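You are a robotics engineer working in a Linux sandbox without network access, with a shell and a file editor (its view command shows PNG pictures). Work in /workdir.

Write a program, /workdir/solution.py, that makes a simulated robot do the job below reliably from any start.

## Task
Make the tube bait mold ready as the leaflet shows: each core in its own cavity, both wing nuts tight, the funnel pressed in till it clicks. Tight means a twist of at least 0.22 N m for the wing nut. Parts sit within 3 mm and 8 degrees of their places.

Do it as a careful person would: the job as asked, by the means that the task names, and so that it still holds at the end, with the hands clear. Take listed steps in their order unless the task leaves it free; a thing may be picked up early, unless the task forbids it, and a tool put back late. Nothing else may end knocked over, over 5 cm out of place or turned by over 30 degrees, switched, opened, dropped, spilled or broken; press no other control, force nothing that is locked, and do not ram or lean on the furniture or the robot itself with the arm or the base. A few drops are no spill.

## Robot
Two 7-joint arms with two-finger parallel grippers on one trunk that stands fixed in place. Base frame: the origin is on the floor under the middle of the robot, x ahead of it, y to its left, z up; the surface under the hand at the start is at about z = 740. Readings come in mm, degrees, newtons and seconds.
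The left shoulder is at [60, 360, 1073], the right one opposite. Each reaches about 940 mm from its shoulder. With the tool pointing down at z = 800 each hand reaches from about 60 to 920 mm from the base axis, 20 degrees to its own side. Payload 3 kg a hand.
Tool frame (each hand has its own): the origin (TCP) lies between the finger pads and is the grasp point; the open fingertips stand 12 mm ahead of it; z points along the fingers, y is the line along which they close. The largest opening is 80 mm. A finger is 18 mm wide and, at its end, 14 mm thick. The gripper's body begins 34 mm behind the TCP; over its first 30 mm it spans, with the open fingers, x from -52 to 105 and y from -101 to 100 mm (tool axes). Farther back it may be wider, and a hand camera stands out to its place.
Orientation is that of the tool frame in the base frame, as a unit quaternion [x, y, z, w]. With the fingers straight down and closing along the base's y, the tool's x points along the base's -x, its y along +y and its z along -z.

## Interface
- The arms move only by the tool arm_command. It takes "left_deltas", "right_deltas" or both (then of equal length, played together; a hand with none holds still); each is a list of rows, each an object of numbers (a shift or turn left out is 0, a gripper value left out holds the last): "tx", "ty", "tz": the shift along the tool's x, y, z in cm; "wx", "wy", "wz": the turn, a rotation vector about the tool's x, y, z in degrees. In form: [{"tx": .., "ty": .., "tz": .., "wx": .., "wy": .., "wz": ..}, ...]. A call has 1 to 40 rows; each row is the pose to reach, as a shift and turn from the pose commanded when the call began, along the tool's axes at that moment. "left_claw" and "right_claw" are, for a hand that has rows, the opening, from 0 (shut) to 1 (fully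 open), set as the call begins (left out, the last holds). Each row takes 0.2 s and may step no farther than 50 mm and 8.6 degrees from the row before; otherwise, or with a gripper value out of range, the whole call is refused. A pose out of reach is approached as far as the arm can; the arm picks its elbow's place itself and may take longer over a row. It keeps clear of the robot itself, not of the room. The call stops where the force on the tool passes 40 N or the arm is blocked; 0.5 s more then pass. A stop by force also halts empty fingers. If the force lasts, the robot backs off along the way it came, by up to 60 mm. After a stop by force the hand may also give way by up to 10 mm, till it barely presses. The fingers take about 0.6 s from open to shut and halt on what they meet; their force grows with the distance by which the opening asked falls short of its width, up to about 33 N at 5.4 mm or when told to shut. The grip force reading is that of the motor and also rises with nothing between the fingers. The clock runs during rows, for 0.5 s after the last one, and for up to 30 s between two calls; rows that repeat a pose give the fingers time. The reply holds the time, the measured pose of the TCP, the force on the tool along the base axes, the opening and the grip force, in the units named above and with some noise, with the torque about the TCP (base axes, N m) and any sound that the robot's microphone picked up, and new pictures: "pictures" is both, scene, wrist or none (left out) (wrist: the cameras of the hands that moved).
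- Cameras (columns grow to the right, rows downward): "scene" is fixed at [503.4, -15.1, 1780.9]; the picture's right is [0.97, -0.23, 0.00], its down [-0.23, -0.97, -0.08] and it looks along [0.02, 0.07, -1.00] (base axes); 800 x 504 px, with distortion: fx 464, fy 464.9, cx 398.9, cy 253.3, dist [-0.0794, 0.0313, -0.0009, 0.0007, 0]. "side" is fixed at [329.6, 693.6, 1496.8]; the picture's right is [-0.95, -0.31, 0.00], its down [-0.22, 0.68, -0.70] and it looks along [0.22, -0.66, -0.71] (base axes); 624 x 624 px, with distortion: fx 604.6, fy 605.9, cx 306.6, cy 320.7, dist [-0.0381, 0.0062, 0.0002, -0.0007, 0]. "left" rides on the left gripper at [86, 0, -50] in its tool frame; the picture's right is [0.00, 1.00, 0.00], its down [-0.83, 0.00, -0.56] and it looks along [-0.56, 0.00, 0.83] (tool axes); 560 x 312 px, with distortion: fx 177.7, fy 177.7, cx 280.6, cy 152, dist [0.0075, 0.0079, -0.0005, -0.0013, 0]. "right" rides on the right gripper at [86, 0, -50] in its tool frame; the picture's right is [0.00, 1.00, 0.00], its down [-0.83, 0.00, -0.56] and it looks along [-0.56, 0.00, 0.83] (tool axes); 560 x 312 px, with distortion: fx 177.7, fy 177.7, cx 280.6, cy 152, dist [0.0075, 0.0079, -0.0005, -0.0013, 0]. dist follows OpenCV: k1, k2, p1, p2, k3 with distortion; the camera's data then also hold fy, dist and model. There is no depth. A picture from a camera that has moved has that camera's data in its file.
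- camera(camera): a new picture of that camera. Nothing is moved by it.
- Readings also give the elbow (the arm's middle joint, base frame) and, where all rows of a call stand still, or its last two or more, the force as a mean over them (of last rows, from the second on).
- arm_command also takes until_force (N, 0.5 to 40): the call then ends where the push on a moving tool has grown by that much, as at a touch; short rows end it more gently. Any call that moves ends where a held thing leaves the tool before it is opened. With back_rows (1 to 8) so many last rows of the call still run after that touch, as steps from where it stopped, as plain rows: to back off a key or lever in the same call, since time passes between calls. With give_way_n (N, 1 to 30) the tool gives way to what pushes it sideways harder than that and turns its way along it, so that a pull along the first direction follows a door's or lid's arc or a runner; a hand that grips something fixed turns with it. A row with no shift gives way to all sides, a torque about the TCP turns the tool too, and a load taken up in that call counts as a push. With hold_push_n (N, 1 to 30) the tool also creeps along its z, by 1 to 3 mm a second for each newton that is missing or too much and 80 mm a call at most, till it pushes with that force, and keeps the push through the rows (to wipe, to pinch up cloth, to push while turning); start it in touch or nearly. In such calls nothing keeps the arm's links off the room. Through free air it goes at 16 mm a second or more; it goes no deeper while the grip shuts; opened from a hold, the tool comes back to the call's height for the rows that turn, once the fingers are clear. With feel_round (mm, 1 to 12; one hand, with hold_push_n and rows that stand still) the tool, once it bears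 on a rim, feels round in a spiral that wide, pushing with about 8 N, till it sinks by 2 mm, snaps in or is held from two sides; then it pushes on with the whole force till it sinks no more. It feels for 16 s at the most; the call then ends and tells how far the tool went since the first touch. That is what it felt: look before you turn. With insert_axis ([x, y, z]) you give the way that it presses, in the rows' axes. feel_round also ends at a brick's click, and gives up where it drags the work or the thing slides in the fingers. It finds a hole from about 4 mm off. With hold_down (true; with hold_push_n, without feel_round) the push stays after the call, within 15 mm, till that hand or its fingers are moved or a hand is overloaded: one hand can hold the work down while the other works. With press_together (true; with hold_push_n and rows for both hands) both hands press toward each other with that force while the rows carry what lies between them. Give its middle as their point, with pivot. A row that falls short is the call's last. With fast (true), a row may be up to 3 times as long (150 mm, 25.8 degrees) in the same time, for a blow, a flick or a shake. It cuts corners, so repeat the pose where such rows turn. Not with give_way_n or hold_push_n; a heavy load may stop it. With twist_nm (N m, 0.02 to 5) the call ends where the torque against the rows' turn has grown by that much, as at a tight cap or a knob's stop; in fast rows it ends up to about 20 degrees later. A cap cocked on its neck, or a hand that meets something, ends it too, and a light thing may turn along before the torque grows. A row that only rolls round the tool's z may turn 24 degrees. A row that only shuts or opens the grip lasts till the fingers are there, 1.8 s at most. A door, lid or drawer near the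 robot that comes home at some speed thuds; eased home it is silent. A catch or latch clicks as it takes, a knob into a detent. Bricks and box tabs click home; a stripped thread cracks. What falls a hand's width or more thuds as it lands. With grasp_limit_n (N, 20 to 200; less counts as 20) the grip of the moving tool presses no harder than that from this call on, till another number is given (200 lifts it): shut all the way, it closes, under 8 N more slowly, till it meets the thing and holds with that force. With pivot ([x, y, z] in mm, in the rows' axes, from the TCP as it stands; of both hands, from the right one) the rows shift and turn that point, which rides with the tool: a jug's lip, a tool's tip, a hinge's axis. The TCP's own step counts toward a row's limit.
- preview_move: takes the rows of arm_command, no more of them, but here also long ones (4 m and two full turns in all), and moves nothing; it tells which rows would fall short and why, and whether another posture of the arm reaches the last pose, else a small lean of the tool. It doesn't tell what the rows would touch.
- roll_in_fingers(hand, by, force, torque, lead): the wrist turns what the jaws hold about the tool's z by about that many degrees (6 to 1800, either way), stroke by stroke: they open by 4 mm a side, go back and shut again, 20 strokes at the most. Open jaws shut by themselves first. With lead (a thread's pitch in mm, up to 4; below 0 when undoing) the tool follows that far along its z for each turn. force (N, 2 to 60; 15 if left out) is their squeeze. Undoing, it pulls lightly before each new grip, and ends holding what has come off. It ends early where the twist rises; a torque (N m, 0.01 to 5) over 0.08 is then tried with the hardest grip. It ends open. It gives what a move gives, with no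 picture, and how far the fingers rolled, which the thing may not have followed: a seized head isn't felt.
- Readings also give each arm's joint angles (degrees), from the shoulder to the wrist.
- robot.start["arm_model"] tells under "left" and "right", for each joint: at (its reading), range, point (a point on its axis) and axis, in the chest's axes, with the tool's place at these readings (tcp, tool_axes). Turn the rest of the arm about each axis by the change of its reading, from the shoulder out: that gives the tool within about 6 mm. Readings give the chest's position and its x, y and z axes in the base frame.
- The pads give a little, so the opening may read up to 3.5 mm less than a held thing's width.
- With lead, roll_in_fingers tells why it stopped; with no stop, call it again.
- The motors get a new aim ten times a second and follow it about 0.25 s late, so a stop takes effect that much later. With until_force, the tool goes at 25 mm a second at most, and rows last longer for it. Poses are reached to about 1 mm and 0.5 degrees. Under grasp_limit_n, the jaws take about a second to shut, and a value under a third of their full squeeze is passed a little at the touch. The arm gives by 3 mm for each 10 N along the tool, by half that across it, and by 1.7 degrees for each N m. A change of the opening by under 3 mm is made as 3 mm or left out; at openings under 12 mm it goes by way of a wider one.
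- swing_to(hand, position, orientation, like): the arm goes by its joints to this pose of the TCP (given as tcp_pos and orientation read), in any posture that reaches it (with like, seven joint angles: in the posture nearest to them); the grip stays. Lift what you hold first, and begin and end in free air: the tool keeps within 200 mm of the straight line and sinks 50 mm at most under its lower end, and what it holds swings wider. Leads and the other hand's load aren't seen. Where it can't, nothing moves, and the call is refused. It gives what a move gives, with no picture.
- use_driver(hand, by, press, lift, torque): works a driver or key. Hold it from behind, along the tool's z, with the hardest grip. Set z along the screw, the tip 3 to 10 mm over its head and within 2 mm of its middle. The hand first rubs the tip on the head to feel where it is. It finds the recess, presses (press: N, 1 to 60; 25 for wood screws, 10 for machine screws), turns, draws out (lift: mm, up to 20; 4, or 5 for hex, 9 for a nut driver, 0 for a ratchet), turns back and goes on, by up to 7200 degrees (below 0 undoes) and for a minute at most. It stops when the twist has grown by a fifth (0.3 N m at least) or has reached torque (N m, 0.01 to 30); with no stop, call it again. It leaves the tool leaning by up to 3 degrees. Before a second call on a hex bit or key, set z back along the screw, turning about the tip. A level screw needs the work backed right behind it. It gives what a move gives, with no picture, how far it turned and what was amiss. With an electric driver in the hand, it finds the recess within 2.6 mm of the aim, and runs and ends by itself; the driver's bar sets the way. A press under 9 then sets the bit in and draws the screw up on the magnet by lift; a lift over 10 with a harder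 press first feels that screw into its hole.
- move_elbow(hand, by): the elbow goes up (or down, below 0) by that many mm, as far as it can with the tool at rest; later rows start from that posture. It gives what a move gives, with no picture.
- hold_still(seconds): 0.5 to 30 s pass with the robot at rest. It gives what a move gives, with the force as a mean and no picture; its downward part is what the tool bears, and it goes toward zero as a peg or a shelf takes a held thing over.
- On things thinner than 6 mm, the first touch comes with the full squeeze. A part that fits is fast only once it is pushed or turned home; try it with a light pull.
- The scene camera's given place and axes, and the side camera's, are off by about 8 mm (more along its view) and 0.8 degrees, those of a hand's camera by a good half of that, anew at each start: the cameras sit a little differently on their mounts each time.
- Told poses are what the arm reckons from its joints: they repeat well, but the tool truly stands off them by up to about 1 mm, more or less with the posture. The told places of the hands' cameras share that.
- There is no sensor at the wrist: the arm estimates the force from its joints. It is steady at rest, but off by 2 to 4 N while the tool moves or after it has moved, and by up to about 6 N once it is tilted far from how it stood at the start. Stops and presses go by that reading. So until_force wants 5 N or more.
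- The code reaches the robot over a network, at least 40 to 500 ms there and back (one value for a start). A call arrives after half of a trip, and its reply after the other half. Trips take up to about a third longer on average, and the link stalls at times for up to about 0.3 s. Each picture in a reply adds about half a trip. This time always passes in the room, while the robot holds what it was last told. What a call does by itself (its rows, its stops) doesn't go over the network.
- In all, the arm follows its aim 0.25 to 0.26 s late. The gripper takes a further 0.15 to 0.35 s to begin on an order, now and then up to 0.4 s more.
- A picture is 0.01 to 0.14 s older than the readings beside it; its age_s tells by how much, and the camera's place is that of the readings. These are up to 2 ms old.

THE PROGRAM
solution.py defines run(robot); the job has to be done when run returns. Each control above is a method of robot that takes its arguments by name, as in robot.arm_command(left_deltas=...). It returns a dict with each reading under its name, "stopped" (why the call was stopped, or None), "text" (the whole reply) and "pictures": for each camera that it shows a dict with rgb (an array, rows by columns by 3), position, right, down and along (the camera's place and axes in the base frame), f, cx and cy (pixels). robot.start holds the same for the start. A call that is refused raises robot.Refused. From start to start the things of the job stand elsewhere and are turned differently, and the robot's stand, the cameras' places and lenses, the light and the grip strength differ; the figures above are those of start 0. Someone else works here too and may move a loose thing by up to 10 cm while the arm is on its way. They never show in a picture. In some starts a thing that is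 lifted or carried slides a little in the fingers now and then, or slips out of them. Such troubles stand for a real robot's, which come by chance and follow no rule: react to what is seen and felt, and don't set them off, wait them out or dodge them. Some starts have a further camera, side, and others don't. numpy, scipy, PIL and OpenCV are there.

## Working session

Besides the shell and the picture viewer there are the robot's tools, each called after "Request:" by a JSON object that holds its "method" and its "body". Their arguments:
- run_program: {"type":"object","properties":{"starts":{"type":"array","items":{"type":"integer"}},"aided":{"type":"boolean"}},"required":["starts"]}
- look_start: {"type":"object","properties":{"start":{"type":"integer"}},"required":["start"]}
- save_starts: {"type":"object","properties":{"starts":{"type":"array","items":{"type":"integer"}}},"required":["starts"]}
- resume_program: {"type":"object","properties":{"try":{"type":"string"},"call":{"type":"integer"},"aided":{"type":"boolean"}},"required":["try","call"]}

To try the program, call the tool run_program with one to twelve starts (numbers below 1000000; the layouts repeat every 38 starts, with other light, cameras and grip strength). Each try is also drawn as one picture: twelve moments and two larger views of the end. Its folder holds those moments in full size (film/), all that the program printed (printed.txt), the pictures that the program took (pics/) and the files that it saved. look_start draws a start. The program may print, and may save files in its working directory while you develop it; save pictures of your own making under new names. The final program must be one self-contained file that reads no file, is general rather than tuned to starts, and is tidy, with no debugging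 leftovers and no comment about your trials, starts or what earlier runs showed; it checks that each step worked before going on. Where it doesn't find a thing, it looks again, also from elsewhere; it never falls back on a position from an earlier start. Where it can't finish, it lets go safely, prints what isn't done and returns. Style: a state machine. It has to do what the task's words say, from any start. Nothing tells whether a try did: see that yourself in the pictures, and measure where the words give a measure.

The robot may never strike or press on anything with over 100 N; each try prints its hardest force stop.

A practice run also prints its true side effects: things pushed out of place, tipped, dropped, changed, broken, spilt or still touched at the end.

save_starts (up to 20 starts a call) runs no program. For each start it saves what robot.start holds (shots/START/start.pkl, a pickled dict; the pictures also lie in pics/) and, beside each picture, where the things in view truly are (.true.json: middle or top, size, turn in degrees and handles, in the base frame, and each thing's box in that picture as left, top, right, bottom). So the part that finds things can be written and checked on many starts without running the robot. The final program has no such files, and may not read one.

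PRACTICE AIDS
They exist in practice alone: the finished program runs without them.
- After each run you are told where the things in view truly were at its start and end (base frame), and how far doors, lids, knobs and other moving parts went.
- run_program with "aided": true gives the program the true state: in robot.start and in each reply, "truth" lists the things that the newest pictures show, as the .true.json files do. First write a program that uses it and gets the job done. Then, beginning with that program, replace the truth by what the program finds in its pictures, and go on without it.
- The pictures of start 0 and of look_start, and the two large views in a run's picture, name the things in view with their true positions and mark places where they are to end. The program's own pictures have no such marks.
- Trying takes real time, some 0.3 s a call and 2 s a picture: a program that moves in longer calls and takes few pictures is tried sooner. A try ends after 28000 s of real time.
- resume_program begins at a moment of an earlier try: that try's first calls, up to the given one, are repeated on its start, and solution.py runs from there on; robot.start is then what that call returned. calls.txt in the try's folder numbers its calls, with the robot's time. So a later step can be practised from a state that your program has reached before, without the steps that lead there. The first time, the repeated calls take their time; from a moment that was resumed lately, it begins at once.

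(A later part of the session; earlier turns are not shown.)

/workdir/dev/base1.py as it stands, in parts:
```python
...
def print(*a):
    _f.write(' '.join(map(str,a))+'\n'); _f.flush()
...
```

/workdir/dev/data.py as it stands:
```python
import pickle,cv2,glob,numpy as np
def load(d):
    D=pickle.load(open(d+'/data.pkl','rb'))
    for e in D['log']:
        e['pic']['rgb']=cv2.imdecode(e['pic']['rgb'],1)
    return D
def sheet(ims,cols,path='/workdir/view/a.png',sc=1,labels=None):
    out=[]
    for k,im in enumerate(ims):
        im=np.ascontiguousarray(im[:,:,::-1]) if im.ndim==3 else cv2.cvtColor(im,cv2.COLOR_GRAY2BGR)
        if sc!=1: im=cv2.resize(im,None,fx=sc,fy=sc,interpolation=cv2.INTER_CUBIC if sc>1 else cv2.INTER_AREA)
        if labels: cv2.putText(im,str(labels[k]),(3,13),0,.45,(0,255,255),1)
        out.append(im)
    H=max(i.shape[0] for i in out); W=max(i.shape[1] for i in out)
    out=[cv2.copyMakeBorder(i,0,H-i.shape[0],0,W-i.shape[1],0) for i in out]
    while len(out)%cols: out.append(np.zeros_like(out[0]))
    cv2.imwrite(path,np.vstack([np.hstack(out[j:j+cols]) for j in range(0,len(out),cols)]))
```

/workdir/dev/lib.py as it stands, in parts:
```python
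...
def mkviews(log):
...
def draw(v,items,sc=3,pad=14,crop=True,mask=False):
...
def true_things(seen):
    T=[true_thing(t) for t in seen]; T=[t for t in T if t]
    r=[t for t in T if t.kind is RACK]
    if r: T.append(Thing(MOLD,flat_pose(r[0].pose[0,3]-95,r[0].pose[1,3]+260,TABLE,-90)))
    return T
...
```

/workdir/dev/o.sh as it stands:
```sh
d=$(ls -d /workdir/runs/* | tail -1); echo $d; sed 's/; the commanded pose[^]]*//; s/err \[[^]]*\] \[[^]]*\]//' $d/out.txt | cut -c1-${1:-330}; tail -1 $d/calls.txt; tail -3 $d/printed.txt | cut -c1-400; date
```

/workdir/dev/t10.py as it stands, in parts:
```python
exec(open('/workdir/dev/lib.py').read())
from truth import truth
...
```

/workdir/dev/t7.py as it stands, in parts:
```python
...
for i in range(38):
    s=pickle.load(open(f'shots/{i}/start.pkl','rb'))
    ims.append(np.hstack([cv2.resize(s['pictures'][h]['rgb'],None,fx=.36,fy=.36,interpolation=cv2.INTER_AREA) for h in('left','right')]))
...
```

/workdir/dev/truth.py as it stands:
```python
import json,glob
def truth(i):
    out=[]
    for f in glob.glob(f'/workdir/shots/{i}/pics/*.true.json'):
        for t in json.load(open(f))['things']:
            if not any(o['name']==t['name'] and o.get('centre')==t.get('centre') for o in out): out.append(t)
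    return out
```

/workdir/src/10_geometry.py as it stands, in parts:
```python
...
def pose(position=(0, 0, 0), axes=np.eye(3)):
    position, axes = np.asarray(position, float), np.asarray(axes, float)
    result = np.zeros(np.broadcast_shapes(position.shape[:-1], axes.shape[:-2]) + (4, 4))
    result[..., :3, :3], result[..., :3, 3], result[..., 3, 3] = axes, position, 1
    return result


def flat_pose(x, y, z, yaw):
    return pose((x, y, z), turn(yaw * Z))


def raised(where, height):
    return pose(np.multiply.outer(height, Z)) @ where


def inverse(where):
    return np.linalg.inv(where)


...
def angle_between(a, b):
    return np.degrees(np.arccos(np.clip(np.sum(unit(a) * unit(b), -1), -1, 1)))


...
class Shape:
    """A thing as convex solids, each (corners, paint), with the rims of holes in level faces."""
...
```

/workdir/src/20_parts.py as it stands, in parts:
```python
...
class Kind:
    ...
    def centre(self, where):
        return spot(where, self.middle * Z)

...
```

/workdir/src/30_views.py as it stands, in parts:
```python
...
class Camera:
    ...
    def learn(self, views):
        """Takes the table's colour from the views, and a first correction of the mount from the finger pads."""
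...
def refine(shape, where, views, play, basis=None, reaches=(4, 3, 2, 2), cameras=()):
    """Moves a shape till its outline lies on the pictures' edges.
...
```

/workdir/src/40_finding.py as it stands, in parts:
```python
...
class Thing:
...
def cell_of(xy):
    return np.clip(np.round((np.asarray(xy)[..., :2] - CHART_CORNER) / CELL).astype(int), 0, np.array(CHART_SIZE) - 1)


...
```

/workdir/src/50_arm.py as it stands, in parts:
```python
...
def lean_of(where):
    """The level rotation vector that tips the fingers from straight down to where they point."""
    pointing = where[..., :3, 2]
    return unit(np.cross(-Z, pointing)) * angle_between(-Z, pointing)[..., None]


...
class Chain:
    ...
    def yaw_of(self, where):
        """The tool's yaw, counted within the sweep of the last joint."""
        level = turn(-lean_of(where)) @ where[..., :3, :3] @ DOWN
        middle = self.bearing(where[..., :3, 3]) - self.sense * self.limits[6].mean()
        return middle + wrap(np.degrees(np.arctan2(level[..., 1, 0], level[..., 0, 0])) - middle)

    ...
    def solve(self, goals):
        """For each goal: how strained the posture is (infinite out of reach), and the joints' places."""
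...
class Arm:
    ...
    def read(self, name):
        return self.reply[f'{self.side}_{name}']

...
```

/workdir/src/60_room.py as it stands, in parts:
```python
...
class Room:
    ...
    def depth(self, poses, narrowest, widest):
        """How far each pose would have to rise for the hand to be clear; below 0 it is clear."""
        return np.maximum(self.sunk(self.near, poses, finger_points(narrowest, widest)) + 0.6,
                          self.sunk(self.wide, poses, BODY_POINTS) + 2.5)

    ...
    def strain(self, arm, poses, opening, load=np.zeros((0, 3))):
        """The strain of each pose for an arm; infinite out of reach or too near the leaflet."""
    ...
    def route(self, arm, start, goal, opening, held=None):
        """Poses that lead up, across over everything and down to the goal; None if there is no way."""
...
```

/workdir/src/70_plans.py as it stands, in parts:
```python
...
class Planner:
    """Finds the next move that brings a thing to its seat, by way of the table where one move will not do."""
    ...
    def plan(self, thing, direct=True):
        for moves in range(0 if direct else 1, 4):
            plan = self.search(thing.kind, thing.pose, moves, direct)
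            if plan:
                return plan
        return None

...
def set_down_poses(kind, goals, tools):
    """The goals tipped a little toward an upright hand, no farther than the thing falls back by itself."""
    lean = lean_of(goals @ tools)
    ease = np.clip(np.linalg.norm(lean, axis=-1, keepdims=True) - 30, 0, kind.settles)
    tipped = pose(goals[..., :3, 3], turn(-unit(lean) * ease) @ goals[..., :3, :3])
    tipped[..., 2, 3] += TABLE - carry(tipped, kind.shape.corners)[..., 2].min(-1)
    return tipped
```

```bash
cd /workdir && cat > dev/t11.py <<'E'
exec(open('/workdir/dev/lib.py').read())
from truth import truth
import types
def seat_of(kind,k,M):
    if kind in CORES: return M@pose((*POCKETS[CORES.index(kind)],PLATE-8))
    if kind is PIN: return M@pose((*DOWELS[k],PLATE-11))
    if kind is LID: return M@pose((0,0,PLATE))
    if kind is NUT: return M@pose((*STUDS[k],51))
    if kind is FUNNEL: return M@pose((*SPRUE,LID_TOP-9))
def layout(i):
    T=true_things(truth(i)); M=[t for t in T if t.kind is MOLD]
    if not M: return None
    M=M[0]
    if not any(t.kind is LEAFLET for t in T):
        x=max(M.pose[0,3]+175,max(t.centre[0] for t in T if abs(t.centre[1]-M.pose[1,3]-30)<230)+35)
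        T.append(Thing(LEAFLET,flat_pose(x,M.pose[1,3]+30,TABLE,-90)))
    area=np.zeros(CHART_SIZE,np.uint8); a=cell_of(M.pose[:2,3]+(-240,-520)); b=cell_of(M.pose[:2,3]+(450,480)); area[a[0]:b[0],a[1]:b[1]]=1
    return T,M,area
if __name__=='__main__':
  for i in map(int,sys.argv[1:]):
    s=pickle.load(open(f'shots/{i}/start.pkl','rb')); robot=types.SimpleNamespace(start=s)
    arms=[Arm(robot,h) for h in('left','right')]
    L=layout(i)
    if not L: continue
    T,M,area=L; out=[]
    rng=np.random.default_rng(0); t00=time.time()
    jobs=[(k,0) for k in CORES]+[(PIN,0),(PIN,1),(LID,0),(NUT,0),(NUT,1),(FUNNEL,0)]; done=set()
    for kind,k in jobs:
        t=[t for t in T if t.kind is kind and t not in done][0]; txt=kind.name[:3]+':'
        for n in range(5):
            t0=time.time(); P=Planner(arms,[o for o in T if o is not t],area,seat_of(kind,k,M.pose),rng); p=P.plan(t)
            if not p: txt+='NONE(%d,%d)'%tuple(t.centre[:2]); t.pose=P.seat; break
            put=(p.goal if p.seats else set_down_poses(kind,p.goal,p.grasp.tool))@p.grasp.tool
            r1=P.room.route(p.arm,p.arm.park,raised(p.pick,30),40); r2=P.room.route(p.arm,p.pick,raised(put,20),p.grasp.width,Thing(kind,inverse(p.grasp.tool)))
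            txt+='%s%.1f%s%s%s'%(p.arm.side[0],p.cost,'' if r1 else '!R1','' if r2 else '!R2','(%.0fs)'%(time.time()-t0) if time.time()-t0>3 else '')
            t.pose=p.goal
            if p.seats: break
        done.add(t); out.append(txt)
    print(i,' '.join(out),'%.0fs'%(time.time()-t00),flush=True)
E
export OMP_NUM_THREADS=1 OPENBLAS_NUM_THREADS=1; (timeout 550 python3 dev/t11.py 0 2 3 4 5 6 7 8 9 10 11 12 13 14 15 16 17 18 > /tmp/a.txt 2>&1 &) ; timeout 550 python3 dev/t11.py 19 20 21 23 24 25 26 27 28 29 30 31 32 33 34 35 37 > /tmp/b.txt 2>&1; sleep 20; cat /tmp/a.txt /tmp/b.txt
```

```text
0 red:l0.3 yel:l0.0 gre:l0.4 blu:l0.0 dow:l0.0 dow:l0.0 upp:l0.0 win:NONE(753,-127) win:r0.4r3.1l0.0 fun:r1.4!R1 4s
2 red:l0.0 yel:l0.0 gre:l0.5 blu:l0.6 dow:r0.2 dow:r0.0 upp:r0.0 win:l0.0l3.0l0.0 win:l3.1l0.0 fun:r1.7 3s
3 red:l0.0 yel:l0.2 gre:l0.1 blu:l0.0l0.0 dow:r0.0 dow:r0.0 upp:r0.0 win:l3.1r0.0 win:r0.0r3.0l0.0 fun:r1.4 5s
4 red:l0.0 yel:l0.0 gre:l0.9l0.0 blu:r0.0 dow:r0.3 dow:r0.0 upp:r0.0 win:l3.1l0.0 win:NONE(559,-46) fun:r2.8r1.3 5s
5 red:l0.0 yel:l0.0 gre:l0.1 blu:l0.3 dow:l0.0 dow:r0.0 upp:l0.0 win:l3.3l0.0 win:r3.1l0.0 fun:l1.3 2s
6 red:l0.0 yel:l0.2 gre:l0.0 blu:r0.0 dow:l0.0 dow:r0.0 upp:l0.0 win:r4.7l0.0 win:r3.4!R1r0.0 fun:r3.6 2s
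7 red:l0.0 yel:l0.0 gre:l1.9 blu:l0.0 dow:r0.1 dow:l0.0 upp:r0.0 win:r0.0l3.1l0.0 win:r3.0l0.0 fun:r2.2 3s
8 red:l0.0 yel:l0.1 gre:l0.0 blu:l0.0 dow:r0.6 dow:l0.0 upp:r0.0 win:l3.0l0.0 win:r3.0l0.0 fun:r0.3l1.3 3s
9 red:l0.4l0.0 yel:l0.0 gre:l0.2 blu:l0.3 dow:r0.4 dow:r1.1 upp:r0.0 win:r2.8r3.0r0.0 win:r3.2r0.0 fun:NONE(916,-363) 4s
10 red:l0.0 yel:l1.1l0.0 gre:l0.0 blu:l0.0 dow:r1.6 dow:r0.1 upp:l0.0 win:NONE(793,120) win:r3.0l0.0 fun:r0.0r1.3 3s
11 red:r0.0 yel:l1.3l0.2 gre:r0.0 blu:l0.0 dow:l0.0 dow:r2.6r0.0 upp:r0.0 win:r3.4l0.0 win:l3.1r0.0 fun:NONE(825,-41) 4s
12 red:r0.0 yel:l0.0 gre:l0.0 blu:l0.0 dow:l0.0 dow:r0.0 upp:r0.0 win:l3.2r0.0 win:l3.1!R1l0.0 fun:r1.3 2s
13 red:l0.0 yel:l0.7l0.0 gre:l0.0 blu:l0.0 dow:l0.0 dow:r0.5 upp:r0.0 win:l3.3l0.0 win:r0.2r3.0r0.0 fun:NONE(837,-74) 4s
14 red:r0.0 yel:l0.0 gre:l0.0 blu:l0.0 dow:l0.0 dow:r0.0 upp:r0.0 win:r3.0l0.0 win:NONE(746,-10) fun:l1.4 2s
15 red:l0.5 yel:r0.0 gre:l0.0 blu:l0.1 dow:r0.2 dow:r0.3 upp:r0.0 win:NONE(588,-47) win:r0.4r3.0r0.0 fun:l4.2r1.3 3s
16 red:l0.0 yel:l0.1 gre:l0.1 blu:r0.0 dow:l0.0 dow:r0.0 upp:r0.0 win:r4.2r0.0 win:r4.3l0.0 fun:r1.3 2s
17 red:l0.0 yel:l0.0 gre:l0.6 blu:l0.0 dow:l0.6 dow:r0.3 upp:r0.0 win:r2.5r3.1r0.0 win:NONE(564,-46) fun:NONE(770,-20) 2s
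18 red:l0.0 yel:l0.2l0.1 gre:r0.4 blu:l0.0 dow:r1.3 dow:r0.2 upp:r0.0 win:l3.2l0.0 win:r3.4l0.0 fun:r0.0l1.4 3s
19 red:l0.0 yel:l0.0 gre:l0.1 blu:l1.0 dow:r0.0l0.1 dow:r0.4 upp:r0.5 win:l0.4l3.0l0.0 win:l3.2r0.4 fun:r1.6 5s
20 red:l0.0 yel:r0.0 gre:r0.0 blu:l1.8r0.0 dow:r0.1 dow:r0.0 upp:r0.0 win:NONE(878,-27) win:r0.1r3.0r0.0 fun:r4.4l1.3 4s
21 red:l0.0 yel:l0.3r0.0 gre:r0.7 blu:r0.0 dow:l0.0 dow:r0.0 upp:r0.1 win:r3.2r0.0 win:l0.4r3.0l0.0 fun:r0.1l1.3 5s
23 red:l0.1l0.0 yel:l0.0 gre:l0.0 blu:l0.1 dow:l0.0 dow:r0.0 upp:r0.0 win:r0.9r3.0r0.0 win:r3.1r0.0 fun:r1.1l1.3 4s
24 red:l0.1 yel:l0.1l0.0 gre:l0.0 blu:r0.1 dow:l0.0 dow:r0.0 upp:l0.0 win:l3.0r0.0 win:l3.0l0.0 fun:r1.9r1.3 3s
25 red:l0.0 yel:l0.1 gre:r1.8l0.0 blu:l0.0 dow:l0.0 dow:r0.0 upp:r0.0 win:r3.0r0.0 win:l3.2l0.0 fun:r0.0r1.3 3s
26 red:l0.4 yel:l0.0 gre:l0.0 blu:l0.0 dow:r1.0 dow:r0.0 upp:r0.1 win:l0.0l3.0l0.0 win:NONE(806,-53) fun:r1.5 3s
27 red:l0.0 yel:l0.3 gre:l0.0 blu:l0.0 dow:l0.0 dow:l0.1 upp:r0.0 win:l3.8l0.0 win:r0.0r3.0l0.0 fun:r1.3 3s
28 red:l0.0 yel:l0.0 gre:r0.1 blu:l0.0 dow:r0.1 dow:l0.0 upp:r0.0 win:l0.4r3.4l0.0 win:r3.3l0.0 fun:r1.3 3s
29 red:l0.0 yel:l0.0 gre:l0.6 blu:l0.0 dow:r0.1 dow:l0.1 upp:r0.0 win:l0.0l3.0l0.0 win:r3.0r0.0 fun:r2.0 3s
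30 red:l1.4 yel:l0.0 gre:l0.4 blu:l0.0 dow:l0.0 dow:l0.0 upp:r0.0 win:l4.3l0.0 win:r3.0l0.0 fun:r1.3 2s
31 red:l1.1l0.0 yel:l0.0 gre:l0.0 blu:l0.0 dow:l0.0 dow:r0.0 upp:r0.0 win:l3.1l0.0 win:r3.2l3.0l0.0 fun:r1.3 3s
32 red:l0.0 yel:l0.0 gre:l0.0 blu:l0.0 dow:l0.1 dow:l0.0 upp:l0.2 win:r3.0l0.0 win:l3.1l0.0 fun:r1.3 2s
33 red:l0.0 yel:l0.0 gre:l0.0 blu:l0.0 dow:r0.0 dow:l0.0 upp:l0.0 win:l3.0r0.0 win:l3.0l0.0 fun:r0.2r1.3 3s
34 red:r0.0 yel:l0.0 gre:r0.1 blu:r0.0 dow:r0.6 dow:r0.0 upp:r0.0 win:l3.5r0.0 win:r0.2r3.2r0.0 fun:l1.3 3s
35 red:l0.0 yel:l0.0 gre:l0.0 blu:l0.4 dow:l1.3 dow:l0.5 upp:l0.0 win:r3.0l0.0 win:NONE(741,-48) fun:l1.3 1s
37 red:l0.4 yel:l0.0 gre:l0.0 blu:l0.0 dow:r2.9l0.0 dow:r0.0 upp:r0.0 win:r3.1l0.0 win:l0.0r3.2l0.0 fun:r1.3 4s
```

```bash
cd /workdir && cat > dev/t12.py <<'E'
import sys; sys.argv=sys.argv[:1]
exec(open('/workdir/dev/t11.py').read().split("if __name__")[0])
def chartpic(T,c,r=130,sc=1.3):
    im=np.full((int(2*r*sc),int(2*r*sc),3),255,np.uint8)
    for t in T:
        for s in sorted(t.solids,key=lambda s:s[:,2].max()):
            p=np.round(np.column_stack([-(s[:,1]-c[1])+r,-(s[:,0]-c[0])+r])*sc).astype(np.int32); g=int(np.clip(220-(s[:,2].max()-740)*3.5,0,255))
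            h=cv2.convexHull(p); cv2.fillConvexPoly(im,h,(g,g,255 if t.kind in(NUT,FUNNEL) else g)); cv2.polylines(im,[h],True,(0,0,0))
    return im
ims=[];lab=[]
for i,c in ((0,(753,-127)),(4,(559,-46)),(9,(916,-363)),(10,(793,120)),(11,(825,-41)),(13,(837,-74)),(14,(746,-10)),(15,(588,-47)),(17,(564,-46)),(17,(770,-20)),(20,(878,-27)),(26,(806,-53)),(35,(741,-48))):
    ims.append(chartpic(layout(i)[0],c)); lab.append(i)
sheet([255-i for i in ims],5,labels=lab,sc=.8)
E
python3 dev/t12.py
```

```text
(no output)
```

View /workdir/view/a.png

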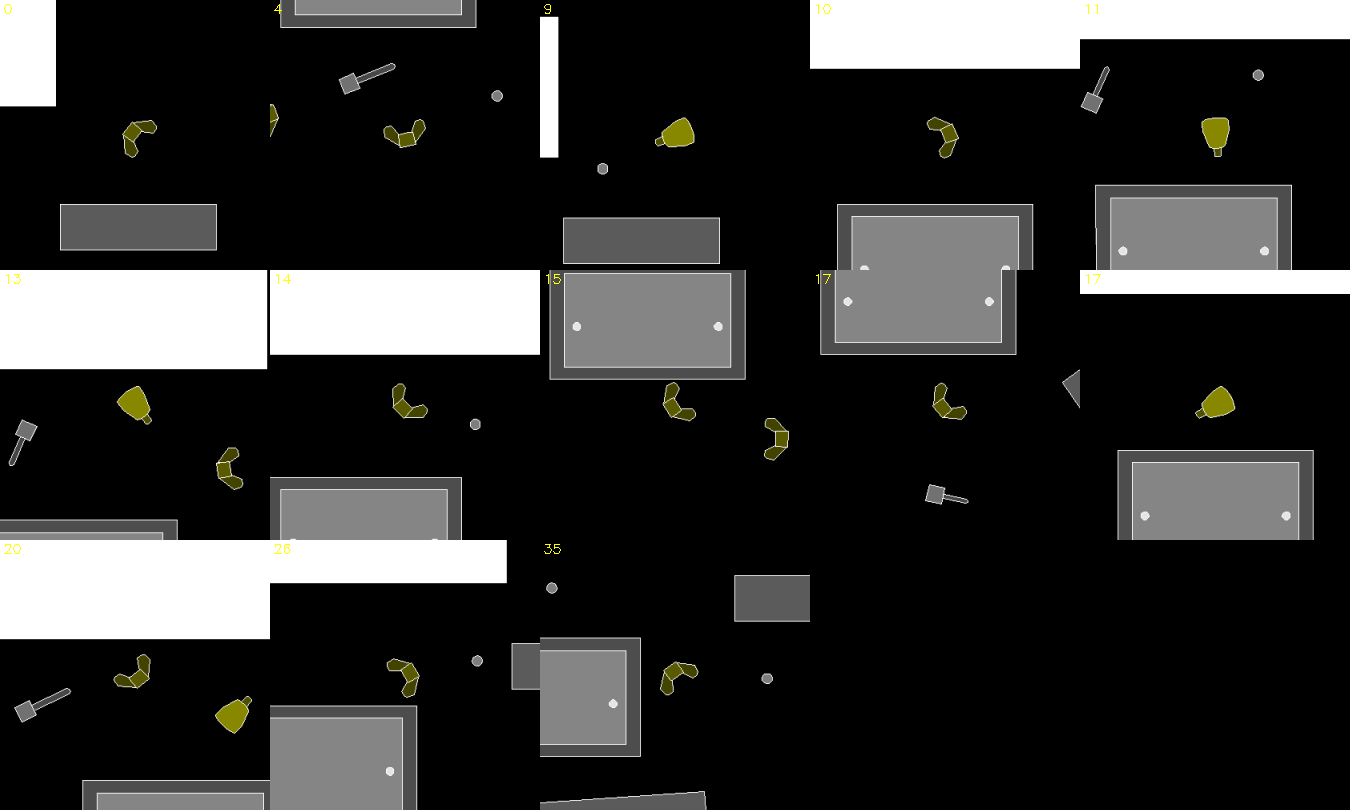

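```bash
cd /workdir && cat > dev/t13.py <<'E'
import sys; sys.argv=sys.argv[:1]
exec(open('/workdir/dev/t11.py').read().split("if __name__")[0])
for i,c in ((0,(753,-127)),(4,(559,-46)),(9,(916,-363)),(10,(793,120)),(11,(825,-41)),(13,(837,-74)),(14,(746,-10)),(15,(588,-47)),(17,(564,-46)),(17,(770,-20)),(20,(878,-27)),(26,(806,-53)),(35,(741,-48))):
    s=pickle.load(open(f'shots/{i}/start.pkl','rb')); robot=types.SimpleNamespace(start=s)
    arms=[Arm(robot,h) for h in('left','right')]
    T,M,area=layout(i); t=min(T,key=lambda t:np.linalg.norm(t.centre[:2]-c))
    others=[o for o in T if o is not t and o.kind in(MOLD,RACK,LEAFLET,NUT,FUNNEL)]+[Thing(LID,M.pose@pose((0,0,PLATE)))]
    P=Planner(arms,others,area,seat_of(t.kind,0,M.pose),np.random.default_rng(0))
    txt=''
    for arm in arms:
        G=t.kind.grasps; poses=((t.pose@t.kind.twins)[:,None]@np.array([g.tool for g in G])).reshape(-1,4,4); GG=G*len(t.kind.twins)
        lean=np.linalg.norm(lean_of(poses),axis=1); ok=(lean<53)&(abs(poses[:,2,1])<.34); w=np.array([g.width for g in GG])
        d=np.full(len(poses),99.)
        for ww in np.unique(w):
            r=ok&(w==ww)
            if r.any(): d[r]=P.room.depth(poses[r],ww,ww+GAPE)
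        free=d<0; st=arm.chain.solve(poses[free])[0] if free.any() else np.zeros(0); st2=P.room.strain(arm,poses[free],50)
        txt+=' | %s lean %d free %d (min %.1f) reach %d leaflet %d'%(arm.side,ok.sum(),free.sum(),d.min(),np.isfinite(st).sum(),np.isfinite(st2).sum())
    print(i,t.kind.name,'tilt %.0f'%angle_between(t.pose[:3,2],Z),txt)
E
python3 dev/t13.py
```

```text
0 wing nut tilt 90  | left lean 308 free 129 (min -4.9) reach 0 leaflet 0 | right lean 308 free 129 (min -4.9) reach 51 leaflet 47
4 wing nut tilt 90  | left lean 308 free 120 (min -4.9) reach 120 leaflet 120 | right lean 308 free 120 (min -4.9) reach 114 leaflet 114
9 funnel tilt 73  | left lean 854 free 327 (min -10.7) reach 0 leaflet 0 | right lean 854 free 327 (min -10.7) reach 0 leaflet 0
10 wing nut tilt 90  | left lean 308 free 0 (min 2.6) reach 0 leaflet 0 | right lean 308 free 0 (min 2.6) reach 0 leaflet 0
11 funnel tilt 73  | left lean 854 free 214 (min -10.7) reach 0 leaflet 0 | right lean 854 free 214 (min -10.7) reach 3 leaflet 3
13 funnel tilt 73  | left lean 854 free 282 (min -10.7) reach 0 leaflet 0 | right lean 854 free 282 (min -10.7) reach 27 leaflet 1
14 wing nut tilt 90  | left lean 308 free 94 (min -4.9) reach 31 leaflet 0 | right lean 308 free 94 (min -4.9) reach 59 leaflet 0
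15 wing nut tilt 90  | left lean 308 free 0 (min 39.1) reach 0 leaflet 0 | right lean 308 free 0 (min 39.1) reach 0 leaflet 0
17 wing nut tilt 90  | left lean 308 free 0 (min 5.2) reach 0 leaflet 0 | right lean 308 free 0 (min 5.2) reach 0 leaflet 0
17 funnel tilt 73  | left lean 854 free 52 (min -4.1) reach 0 leaflet 0 | right lean 854 free 52 (min -4.1) reach 0 leaflet 0
20 wing nut tilt 90  | left lean 308 free 101 (min -4.9) reach 0 leaflet 0 | right lean 308 free 101 (min -4.9) reach 0 leaflet 0
26 wing nut tilt 90  | left lean 308 free 0 (min 6.9) reach 0 leaflet 0 | right lean 308 free 0 (min 6.9) reach 0 leaflet 0
35 wing nut tilt 90  | left lean 308 free 0 (min 2.0) reach 0 leaflet 0 | right lean 308 free 0 (min 2.0) reach 0 leaflet 0
```

```bash
cd /workdir && for r in 013 014 015; do echo "=== $r"; sed -n '/^def run/,$p' runs/${r}_start0/solution.py | cut -c1-220; done; tail -25 runs/015_start0/out.txt | sed 's/; the commanded pose[^]]*//; s/err \[[^]]*\] \[[^]]*\]//' | cut -c1-260
```

```text
=== 013
def run(robot):
    x = X(robot); h='right'
    m=np.array([570,130.,0])
    x.by(h,[0,0,100]); x.go(h,[450,100,900],down(64),claw=45)
    a=np.array([.438,.899,0]); c=np.array([403,118,754.5])+a*12.4
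    x.go(h,c+[0,0,50]); x.pic(h,'pre'); x.go(h,c+[0,0,2],mm=10,tag='at'); x.pic(h,'at'); x.grip(h,0); x.by(h,[0,0,90],mm=15,tag='lifted'); x.pic(h,'held'); x.show('sprue funnel')
    c=np.array([480,-200,754.5])
    x.go(h,c+[0,0,80],down(90)); x.go(h,c+[0,0,2.5],mm=10,tag='put'); x.grip(h,45); x.by(h,[0,0,40]); x.pic(h,'put'); x.show('sprue funnel')
    x.go(h,c+[0,0,60],down(90,45),tag='tilted'); x.pic(h,'pre')
    x.go(h,c+[0,0,25]); x.pic(h,'pre'); x.show('sprue funnel')
    x.go(h,c+[0,0,1.5],mm=2,until_force=6,tag='at'); x.pic(h,'at'); x.grip(h,0); x.by(h,[0,0,100],mm=15,tag='lifted'); x.pic(h,'held'); x.show('sprue funnel')
    p=m+[34,0,0]
    x.go(h,[520,-50,880],down(45,0)); x.go(h,p+[0,0,870],down(0,-28),tag='turned'); x.pic(h,'turned'); x.show('sprue funnel')
    x.go(h,p+[0,0,822],still=1,tag='hover'); x.pic(h,'hover'); x.show('sprue funnel')
    t=x.things('sprue funnel')[0]
    x.by(h,[p[0]-t['centre'][0],p[1]-t['centre'][1],0],still=1)
    x.by(h,[0,0,-22],mm=1.5,until_force=6,tag='down'); x.pic(h,'down'); x.show('sprue funnel')
    ax=x.T(h)[:3,:3].T@[0,0,-1]
    x.play(h,[x.row([0,0,0],[0,0,0])]*2,hold_push_n=10,feel_round=3,insert_axis=list(map(float,ax)),tag='feel'); x.pic(h,'felt'); x.show('sprue funnel')
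    x.grip(h,45); x.by(h,[0,0,50]); x.go(h,p+[0,0,850],down(0,0)); x.pic(h,'after'); x.show('sprue funnel')
    x.go(h,p+[0,0,832],down(90,0),claw=0,still=3); x.pic(h,'above')
    for f in (8,15,25,35):
        x.go(h,p+[0,0,805],mm=1,until_force=f,tag='press'); x.pic(h,'press'); x.show('sprue funnel')
=== 014
def run(robot):
    x = X(robot); h='right'
    m=np.array([570,130.,0])
    p=m+[34,0,0]
    x.go(h,[520,-50,880],down(45,0),mm=20,deg=4,tag='half'); x.go(h,p+[0,0,870],down(0,-28),mm=20,deg=4,tag='turned'); x.pic(h,'turned'); x.show('sprue funnel')
    if x.last[h+'_grip_width']<5: return
    x.go(h,p+[0,0,822],still=1,tag='hover'); x.pic(h,'hover'); x.show('sprue funnel')
    t=x.things('sprue funnel')[0]
    x.by(h,[p[0]-t['centre'][0],p[1]-t['centre'][1],0],still=1)
    x.by(h,[0,0,-22],mm=1.5,until_force=6,tag='down'); x.pic(h,'down'); x.show('sprue funnel')
    ax=x.T(h)[:3,:3].T@[0,0,-1]
    x.play(h,[x.row([0,0,0],[0,0,0])]*2,hold_push_n=10,feel_round=3,insert_axis=list(map(float,ax)),tag='feel'); x.pic(h,'felt'); x.show('sprue funnel')
    x.grip(h,45); x.by(h,[0,0,50]); x.go(h,p+[0,0,850],down(0,0)); x.pic(h,'after'); x.show('sprue funnel')
    x.go(h,p+[0,0,832],down(90,0),claw=0,still=3); x.pic(h,'above')
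    for f in (8,15,25,35):
        x.go(h,p+[0,0,805],mm=1,until_force=f,tag='press'); x.pic(h,'press'); x.show('sprue funnel')
=== 015
def run(robot):
    x = X(robot); h='right'
    m=np.array([570,130.,0])
    p=m+[34,0,0]
    x.go(h,[480,-213,880],down(0),claw=45); x.go(h,[480,-213,810]); x.pic(h,'pre'); x.show('sprue funnel')
    x.go(h,[480,-213,772],mm=10); x.pic(h,'at'); x.grip(h,0); x.by(h,[0,0,90],mm=15,tag='lifted'); x.pic(h,'held'); x.show('sprue funnel')
    x.go(h,p+[0,0,860],down(0),tag='over'); x.pic(h,'over'); x.show('sprue funnel')
    if x.last[h+'_grip_width']<5: return
    x.go(h,p+[0,0,822],still=1,tag='hover'); x.pic(h,'hover'); x.show('sprue funnel')
    x.by(h,[0,0,-22],mm=1.5,until_force=6,tag='down'); x.pic(h,'down'); x.show('sprue funnel')
    x.grip(h,45); x.by(h,[0,0,50]); x.go(h,p+[0,0,850],down(0,0)); x.pic(h,'after'); x.show('sprue funnel')
    x.go(h,p+[0,0,835],down(90,0),claw=0,still=3); x.pic(h,'above')
    for f in (8,8,15,25,35):
        x.go(h,p+[0,0,805],mm=1,until_force=f,tag='press'); x.pic(h,'press'); x.show('sprue funnel')
    truth sprue funnel [480.0, -213.0, 757.0] [26.0, 26.0, 34.0] yaw -78.0 tilt 0 [740.0, 774.0]
grip 374.9 [479.2, -213.1, 772.3]  F [2.0, -0.6, 0.8] M [0.04, 0.28, 0.08] w 24.8 33.4 q [ 42  23 -18 145  28  15  -1] 
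lifted 376.8 [479.4, -213.4, 861.8]  F [0.6, 0.1, -2.0] M [0.04, 0.12, -0.07] w 24.8 33.1 q [ 52   7 -31 148   8  26  13] 
    truth sprue funnel [480.0, -213.0, 847.0] [26.0, 26.0, 34.0] yaw -78.0 tilt 0 [830.0, 864.0]
over 379.6 [603.3, 130.2, 860.2]  F [-0.2, -2.0, -0.8] M [0.19, 0.18, 0.02] w 24.8 32.8 q [ 55  48 -18  80  16  55  34] 
    truth sprue funnel [603.0, 130.0, 845.0] [26.0, 26.0, 34.0] yaw -78.0 tilt 0 [828.0, 862.0]
hover 381.0 [603.6, 129.7, 822.0]  F [-0.5, 0.0, -1.0] M [0.0, -0.02, 0.06] w 24.8 33.1 q [ 56  52 -18  79  19  52  32] 
    truth sprue funnel [604.0, 130.0, 805.0] [26.0, 26.0, 34.0] yaw -76.0 tilt 0 [788.0, 822.0]
down 384.1 [603.5, 129.7, 809.6]  F [-0.6, 0.2, 0.3] M [-0.03, -0.04, -0.02] w 24.8 33.1 q [ 56  54 -18  79  19  51  32] ["stopped in row 11 (right hand): the force on the tool changed by as much as was asked]
    truth sprue funnel [604.0, 130.0, 792.0] [26.0, 26.0, 34.0] yaw -76.0 tilt 0 [775.0, 809.0]
grip 385.9 [603.5, 129.7, 809.6]  F [-0.4, -0.1, 0.4] M [-0.04, -0.04, -0.02] w 44.7 0.0 q [ 56  54 -18  79  19  51  32] 
    truth sprue funnel [604.0, 130.0, 792.0] [26.0, 26.0, 34.0] yaw -76.0 tilt 0 [775.0, 809.0]
press 396.7 [604.2, 130.7, 821.2]  F [-0.3, -0.5, 1.3] M [0.04, -0.06, 0.04] w 0.0 24.3 q [ 44  51  -2  79   2  50 -49] ["stopped in row 18 (right hand): the force on the tool changed by as much as was asked]
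    truth sprue funnel [604.0, 131.0, 792.0] [26.0, 26.0, 34.0] yaw -76.0 tilt 0 [775.0, 809.0]
press 399.0 [604.1, 130.6, 821.2]  F [-0.5, -0.6, 1.0] M [0.09, -0.06, 0.04] w 0.0 24.3 q [ 44  51  -2  79   2  50 -49] ["stopped in row 6 (right hand): the force on the tool changed by as much as was asked]
    truth sprue funnel [604.0, 130.0, 792.0] [26.0, 26.0, 34.0] yaw -76.0 tilt 0 [775.0, 809.0]
press 402.2 [604.2, 130.7, 821.2]  F [0.2, 0.0, 1.2] M [0.07, 0.06, -0.17] w 0.0 24.3 q [ 44  51  -2  79   2  50 -49] ["stopped in row 11 (right hand): the force on the tool changed by as much as was asked]
    truth sprue funnel [604.0, 131.0, 792.0] [26.0, 26.0, 34.0] yaw -76.0 tilt 0 [775.0, 809.0]
press 406.6 [604.1, 130.8, 820.1]  F [0.2, -1.5, 2.1] M [0.09, 0.21, -0.06] w 0.0 24.3 q [ 44  51  -2  79   2  50 -48] ['heard: snap', "stopped in row 17 (right hand): the force on the tool changed by as much as was asked]
    truth sprue funnel [604.0, 131.0, 791.0] [26.0, 26.0, 34.0] yaw -76.0 tilt 0 [774.0, 808.0]
press 410.8 [604.2, 130.9, 819.9]  F [-9.6, -10.3, 28.8] M [-0.08, 0.43, -0.03] w 0.0 24.1 q [ 44  51  -2  79   2  50 -49] 
    truth sprue funnel [604.0, 131.0, 791.0] [26.0, 26.0, 34.0] yaw -76.0 tilt 0 [774.0, 808.0]
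```

```bash
cd /workdir && python3 - <<'E'
exec(open('/workdir/dev/lib.py').read())
import types
P=[]
for i in range(38):
    s=pickle.load(open(f'shots/{i}/start.pkl','rb')); robot=types.SimpleNamespace(start=s)
    arms=[Arm(robot,h) for h in('left','right')]
    P.append([[*a.pose[:3,3],a.chain.yaw_of(a.pose),np.linalg.norm(lean_of(a.pose)),*a.read('joint angles'),a.opening] for a in arms])
P=np.array(P); print(P.min(0)); print(P.max(0)); print(np.array([pickle.load(open(f'shots/{i}/start.pkl','rb'))['chest position'] for i in range(38)]).std(0))
E
grep -v '^$' runs/015_start0/printed.txt | tail -5 | cut -c1-600
```

```text
[[ 406.5    59.2  1005.9    -0.11    0.      0.7   -20.1    -0.5    92.8    -1.8    51.8     1.7    79.9 ]
 [ 470.   -426.    999.7    -0.11    0.     -7.8   -21.1    -1.    112.3    -0.9    48.9    -8.     79.9 ]]
[[ 671.    344.9  1107.5     0.11    0.34   32.     16.      8.7   141.7     3.     71.3    38.9    80.2 ]
 [ 636.7  -108.7  1106.5     0.11    0.16   22.      9.6     9.6   145.4     3.     66.2    27.4    80.2 ]]
[0.09 0.12 0.1 ]
```

```bash
cd /workdir && for r in 010 011 012; do echo "=== $r"; sed -n '/^def run/,$p' runs/${r}_start0/solution.py | cut -c1-220; done; tail -32 runs/012_start0/out.txt | sed 's/; the commanded pose[^]]*//; s/err \[[^]]*\] \[[^]]*\]//' | cut -c1-240
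```

```text
=== 010
def run(robot):
    x = X(robot); h='right'
    x.pic(h); x.show('wing nut')
    x.grip(h,60); p=x.T(h)[:3,3]; t=min(x.things('wing nut'),key=lambda t:t['centre'][0])
    x.go(h,p,down(wrap(t['yaw']-90)+180),deg=20,tag='back')
    for k in range(3):
        r=x.took(h,robot.roll_in_fingers(hand=h,by=720,force=15,torque=.35,lead=1.25),'roll'); x.cmd[h]=x.T(h); x.pic(h,'roll'); x.show('wing nut')
=== 011
def run(robot):
    x = X(robot); h='right'
    def nut():
        x.pic(h); t=min(x.things('wing nut'),key=lambda t:t['centre'][0]); return t
    def yaw(): R=x.T(h)[:3,:3]; return math.degrees(math.atan2(-R[0,1],R[1,1]))
    p=np.array([564,62,803.])
    for k in range(4):
        t=nut(); print('nut',t['centre'],t['yaw'],t['foot_top_z'])
        y0=(t['yaw']-90-20)%180+20
        x.grip(h,60,None)
        x.go(h,p,down(90),deg=8); x.go(h,p,down(y0),deg=8,tag='back'); x.grip(h,0)
        n=2 if k<2 else 18
        for j in range(n):
            r=x.play(h,[x.row([0,0,.00347*180/n*i/4],[0,0,180/n*i/4]) for i in range(1,5)],tag=None)
            s=''
            if k>=2 and (j%3==0 or abs(r[h+'_wrist_torque'][2])>.2 or r[h+'_grip_width']<38.3): s=nut()['yaw']
            print(k,j,'yaw %.1f'%yaw(),r[h+'_tcp_pos'],r[h+'_wrist_force'],r[h+'_wrist_torque'],r[h+'_grip_width'],r[h+'_grasp_force'],s,[l for l in r['text'].split('\n') if not l.startswith(KNOWN)] or '')
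            if r[h+'_grip_width']<25: return
        p[2]-=.625
=== 012
def run(robot):
    x = X(robot); h='right'
    def nut():
        x.pic(h); t=min(x.things('wing nut'),key=lambda t:t['centre'][0]); return t
    def yaw(): R=x.T(h)[:3,:3]; return math.degrees(math.atan2(-R[0,1],R[1,1]))
    p=np.array([564,62,799.])
    t=nut(); print('nut',t['centre'],t['yaw'],t['foot_top_z'])
    y0=(t['yaw']-20)%180+20-180
    x.grip(h,60,None)
    x.go(h,p,down(y0+180),deg=8,tag='back'); x.grip(h,0)
    for j in range(50):
        st=10 if j<5 else 3
        r=x.play(h,[x.row([0,0,0],[0,0,st*i/2]) for i in (1,2,2,2)],tag=None)
        print(j,'yaw %.1f'%yaw(),r[h+'_wrist_force'],r[h+'_wrist_torque'],r[h+'_grip_width'],r[h+'_grasp_force'],nut()['yaw'] if j%2==0 else '',[l for l in r['text'].split('\n') if not l.startswith(KNOWN)] or '')
        if r['stopped'] or 'sound' in r['text'] or r[h+'_wrist_torque'][2]>1.5: break
    x.grip(h,60,None); print(nut())
nut [564.0, 62.0, 795.0] -148.0 [784.0, 806.0]
back 278.6 [564.2, 62.0, 799.3]  F [-0.7, -1.0, 0.6] M [0.05, 0.06, 0.09] w 59.6 0.0 q [ 32  41   8 101  -9  38  14] 
grip 280.5 [564.0, 61.7, 798.9]  F [-0.8, 0.0, -0.1] M [-0.02, 0.15, -0.05] w 15.1 33.1 q [ 32  41   8 101  -9  38  14] 
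0 yaw 21.9 [1.1, -0.7, -1.1] [0.08, 0.24, 0.18] 15.1 33.0 -158.0 
1 yaw 12.1 [0.1, 0.4, -1.5] [0.02, 0.11, 0.01] 15.1 33.4  
2 yaw 1.9 [-0.9, -0.6, 1.4] [-0.08, 0.09, -0.06] 15.0 33.0 -173.0 
3 yaw -8.3 [0.8, 0.4, 0.1] [-0.11, 0.25, -0.1] 14.4 33.2  
4 yaw -17.9 [-1.2, -0.3, 0.7] [-0.11, 0.18, -0.03] 14.2 32.8 -175.0 
5 yaw -20.6 [0.4, 0.5, 0.6] [-0.03, 0.12, 0.21] 14.2 33.2  
6 yaw -23.8 [1.0, 1.7, 1.0] [-0.26, 0.13, 0.24] 14.3 33.1 -178.0 
7 yaw -26.8 [2.1, 1.2, 0.2] [-0.21, 0.24, 0.2] 14.3 32.7  
8 yaw -29.7 [-0.4, -0.7, 0.6] [-0.09, 0.19, 0.35] 14.5 32.9 180.0 
9 yaw -32.6 [-0.1, 0.0, 1.5] [-0.16, 0.33, 0.32] 14.6 32.7  
10 yaw -35.6 [0.6, 1.5, -0.1] [-0.11, 0.25, 0.24] 14.7 33.0 175.0 
11 yaw -38.5 [-0.6, -0.4, 1.7] [-0.05, 0.3, 0.37] 14.8 33.1  
12 yaw -41.2 [-0.1, -1.9, 1.6] [0.02, 0.08, 0.54] 14.8 32.9 170.0 
13 yaw -44.0 [-0.5, 0.0, 2.2] [-0.11, 0.25, 0.53] 15.0 33.0  
14 yaw -47.2 [1.4, -0.6, 1.3] [0.12, 0.52, 0.65] 15.1 33.2 165.0 
15 yaw -50.1 [0.0, -1.0, 1.4] [0.08, 0.43, 0.84] 15.2 32.9  
16 yaw -52.7 [1.3, -0.8, -0.3] [0.14, 0.41, 0.81] 15.3 33.0 160.0 
17 yaw -55.8 [0.9, -0.5, 0.1] [0.18, 0.59, 0.71] 15.4 33.1  
18 yaw -58.5 [-0.8, -0.3, 1.2] [-0.19, -0.19, 0.83] 15.5 32.4 155.0 
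19 yaw -61.6 [-0.6, -0.4, 1.9] [-0.02, 0.41, 0.87] 15.6 32.9  
20 yaw -64.3 [-1.4, 0.5, -0.8] [-0.25, -0.45, 0.98] 15.7 32.9 150.0 
21 yaw -67.2 [0.2, -0.8, 0.9] [0.36, 0.29, 0.87] 15.9 32.5  
22 yaw -70.3 [-0.1, -0.7, -0.6] [-0.13, -0.21, 0.96] 16.4 32.9 145.0 
23 yaw -73.2 [0.8, -0.9, 0.0] [0.23, 0.32, 1.21] 16.9 33.0  
24 yaw -76.0 [0.9, -0.2, -0.1] [0.16, 0.39, 1.27] 17.3 32.7 142.0 
25 yaw -79.0 [0.9, -0.3, -0.6] [0.1, 0.2, 1.42] 18.1 33.1  
26 yaw -81.9 [1.2, 0.7, 2.1] [0.01, 0.46, 1.52] 18.6 33.3 138.0 
{'name': 'wing nut', 'centre': [564.0, 62.0, 795.0], 'size': [40.0, 16.0, 22.0], 'yaw': 137.0, 'tilt': 0, 'foot_top_z': [784.0, 806.0]}
```

```bash
cd /workdir && for r in 009; do echo "=== $r"; sed -n '/^def run/,$p' runs/${r}_start0/solution.py | cut -c1-220; done; tail -42 runs/009_start0/out.txt | sed 's/; the commanded pose[^]]*//; s/err \[[^]]*\] \[[^]]*\]//; s/ q \[[^]]*\]//' | cut -c1-200
```

```text
=== 009
def run(robot):
    x = X(robot); h='right'
    m=np.array([570,130.,0])
    x.go('left',[450,400,1000],down(0))
    x.go(h,[489,-163,900],down(-45),claw=50)
    x.go(h,[489,-163,776]); x.grip(h,0,None); x.by(h,[0,0,90],mm=15,still=3,tag='lifted')
    x.go(h,m+[0,0,866],down(-45+84),mm=25); x.go(h,m+[0,0,838],still=1)
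    x.go(h,m+[0,0,798],mm=3,until_force=12,tag='down')
    x.play(h,[x.row([0,0,0],[0,0,0])]*2,hold_push_n=15,feel_round=3,tag='feel')
    x.grip(h,50,None); x.by(h,[0,0,60]); x.pic(h,'lid after'); x.show('upper mold half')
    a=np.array([-.375,.927,0]); c=np.array([505,-6,748.])+a*4
    x.go(h,[560,100,900]); x.go(h,[505,-40,900],down(112),claw=56)
    x.go(h,c+[0,0,50]); x.go(h,c+[0,0,5.5],mm=10); x.grip(h,0,None); x.by(h,[0,0,60],mm=15,tag='lifted')
    c=np.array([480,-200,748.])
    x.go(h,c+[0,0,60],down(90)); x.go(h,c+[0,0,4.5],mm=10,tag='put'); x.grip(h,56,None); x.by(h,[0,0,60]); x.pic(h,'nut put'); x.show('wing nut')
    x.go(h,c+[0,0,60],down(90,50)); x.go(h,c+[0,0,25])
    x.go(h,c+[0,0,7.8],mm=2,until_force=6); x.grip(h,0,None); x.by(h,[0,0,60],mm=15,tag='lifted')
    x.go(h,[480,-200,820],down(90,-32))
    x.go(h,[480,-200,765]); x.go(h,[480,-200,750],mm=1,until_force=5,tag='down')
    x.grip(h,56,None); x.by(h,[0,0,40]); x.go(h,[480,-200,800],down(90,0)); x.pic(h,'nut after'); x.show('wing nut')
    t=min(x.things('wing nut'),key=lambda t:t['centre'][0]); c=np.array(t['centre']); yaw=wrap(t['yaw']-90)
    x.go(h,[c[0],c[1],800],down(yaw))
    x.go(h,[c[0],c[1],759],mm=10,tag='at'); x.grip(h,0); x.by(h,[0,0,90],mm=15,tag='lifted')
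    p=m+[-6,-68,0]
    x.go(h,p+[0,0,850],down(135)); x.go(h,p+[0,0,822],still=1,tag='hover'); x.pic(h,'hover'); x.show('wing nut')
    x.go(h,p+[0,0,800],mm=1,until_force=6,tag='down'); x.pic(h,'down'); x.show('wing nut')
    for k in range(4):
        x.play(h,[x.row([0,0,0],[0,0,7.5*j]) for j in range(1,7)],hold_push_n=5,twist_nm=.3,tag='turn'); x.pic(h,'turn'); x.show('wing nut')
lifted 8.9 [489.0, -162.7, 865.9]  F [1.3, -0.4, -6.4] M [0.03, 0.2, -0.02] w 21.4 33.0 
down 17.0 [570.3, 130.0, 804.0]  F [-0.1, -0.3, -0.1] M [0.0, -0.01, 0.23] w 21.4 33.3 ["stopped in row 14 (right hand): the force on the tool changed by as much as was asked]
feel 27.2 [569.6, 130.5, 803.0]  F [2.1, 1.7, -2.2] M [-0.13, 0.12, 0.0] w 21.6 32.7 ['the right tool went since the first touch: [-0.8, 0.5, -0.9]', 'stopped in row 2 (right hand): it sank and bears 
    truth upper mold half [570.0, 131.0, 791.0] [160.0, 90.0, 46.0] yaw -90.0 tilt 0 [768.0, 814.0]
lifted 40.6 [503.3, -1.9, 813.6]  F [-0.3, -0.9, -1.3] M [0.05, -0.1, 0.0] w 38.9 33.0 
put 44.2 [479.6, -199.4, 753.2]  F [-2.0, 0.0, 5.2] M [0.07, 0.02, 0.02] w 38.9 32.4 
    truth wing nut [753.0, -128.0, 748.0] [40.0, 16.0, 22.0] yaw -39.0 tilt 90 [740.0, 756.0]
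    truth wing nut [477.0, -205.0, 748.0] [40.0, 16.0, 22.0] yaw 180.0 tilt 90 [734.0, 761.0]
lifted 56.7 [479.2, -199.6, 816.2]  F [0.8, 1.1, -3.1] M [-0.39, 0.16, -0.05] w 38.0 33.0 
down 63.4 [479.4, -199.7, 758.7]  F [0.3, -0.2, 1.7] M [0.02, -0.04, 0.02] w 38.0 33.6 ["stopped in row 10 (right hand): the force on the tool changed by as much as was asked]
    truth wing nut [753.0, -128.0, 748.0] [40.0, 16.0, 22.0] yaw -39.0 tilt 90 [740.0, 756.0]
    truth wing nut [480.0, -193.0, 751.0] [40.0, 16.0, 22.0] yaw 165.0 tilt 0 [740.0, 762.0]
at 70.2 [480.1, -193.0, 758.7]  F [0.1, -0.1, 2.6] M [-0.08, 0.04, 0.14] w 56.0 0.2 
grip 72.2 [480.2, -192.9, 759.0]  F [0.3, -0.2, 2.6] M [-0.07, 0.04, 0.14] w 38.9 33.0 
lifted 74.2 [480.0, -193.0, 848.9]  F [-0.4, 0.1, -2.2] M [-0.07, -0.13, -0.05] w 38.9 33.3 
hover 77.7 [564.1, 62.0, 822.3]  F [1.2, 0.0, -0.3] M [0.1, -0.04, -0.08] w 38.9 32.6 
    truth wing nut [753.0, -128.0, 748.0] [40.0, 16.0, 22.0] yaw -39.0 tilt 90 [740.0, 756.0]
    truth wing nut [565.0, 62.0, 814.0] [40.0, 16.0, 22.0] yaw -136.0 tilt 0 [803.0, 825.0]
down 80.9 [563.9, 62.2, 814.3]  F [0.8, 0.0, 1.0] M [0.03, 0.14, 0.1] w 38.9 32.8 ["stopped in row 11 (right hand): the force on the tool changed by as much as was asked]
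    truth wing nut [753.0, -128.0, 748.0] [40.0, 16.0, 22.0] yaw -39.0 tilt 90 [740.0, 756.0]
    truth wing nut [565.0, 62.0, 806.0] [40.0, 16.0, 22.0] yaw -135.0 tilt 0 [795.0, 817.0]
turn 83.1 [563.6, 62.2, 810.8]  F [0.1, 0.7, 3.5] M [-0.08, 0.13, -0.13] w 38.8 32.7 
    truth wing nut [753.0, -128.0, 748.0] [40.0, 16.0, 22.0] yaw -39.0 tilt 90 [740.0, 756.0]
    truth wing nut [564.0, 62.0, 802.0] [40.0, 16.0, 22.0] yaw 180.0 tilt 0 [791.0, 813.0]
turn 84.9 [563.8, 62.2, 810.8]  F [0.9, 0.0, 3.2] M [-0.09, 0.17, 0.11] w 38.7 32.5 ['stopped in row 3 (right hand): the torque grew by the amount asked]
    truth wing nut [753.0, -128.0, 748.0] [40.0, 16.0, 22.0] yaw -39.0 tilt 90 [740.0, 756.0]
    truth wing nut [564.0, 62.0, 802.0] [40.0, 16.0, 22.0] yaw 163.0 tilt 0 [791.0, 813.0]
turn 87.1 [564.3, 62.0, 810.4]  F [1.8, -1.0, 4.1] M [-0.08, 0.28, 0.1] w 38.7 32.6 
    truth wing nut [753.0, -128.0, 748.0] [40.0, 16.0, 22.0] yaw -39.0 tilt 90 [740.0, 756.0]
    truth wing nut [564.0, 62.0, 802.0] [40.0, 16.0, 22.0] yaw 118.0 tilt 0 [791.0, 813.0]
turn 89.3 [564.5, 61.1, 810.3]  F [0.8, -1.7, 4.6] M [-0.35, 0.12, 0.09] w 38.7 32.5 
    truth wing nut [753.0, -128.0, 748.0] [40.0, 16.0, 22.0] yaw -39.0 tilt 90 [740.0, 756.0]
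    truth wing nut [564.0, 62.0, 802.0] [40.0, 16.0, 22.0] yaw 72.0 tilt 0 [791.0, 813.0]
```

```bash
cd /workdir && python3 - <<'E'
exec(open('/workdir/dev/lib.py').read())
from truth import truth
import collections
print(collections.Counter((t['name'],t['centre'][2],t['tilt']) for i in range(38) for t in truth(i)))
cal=pickle.load(open('dev/cal2.pkl','rb'))
D=load('runs/016_start3'); cams,V=mkviews(D['log']); TT=true_things(D['seen']); M=[t for t in TT if t.kind is MOLD][0]
ims=[]
for h,c in cams.items():
    W=[v for v in V if v.hand==h and v.tag in('survey','cal')]; c.learn(W)
    P=refine(MOLD.shape,M.pose,W,(5,5,1,.2,.2,2),cameras=[c],reaches=(6,4,3,2,2)); print(P[:3,3])
    S=Shape([(box((s*94,s*114),(-12,12),(0,5)),'') for s in(1,-1)])
    ims+=[draw(v,[(MOLD.shape,P),(S,P)],sc=2,pad=25) for v in W if v.tag=='cal'][1:3]
sheet(ims,2)
E
```

```text
Counter({('mold core', 751.0, 0): 152, ('dowel pin', 753.0, 0): 76, ('wing nut', 748.0, 90): 76, ('upper mold half', 763.0, 0): 38, ('sprue funnel', 751.0, 73): 38, ('pin rack', 748.0, 0): 35, ('mold leaflet', 873.0, 0): 7})
[620.23 -69.68 740.19]
[620.02 -69.41 740.31]
```

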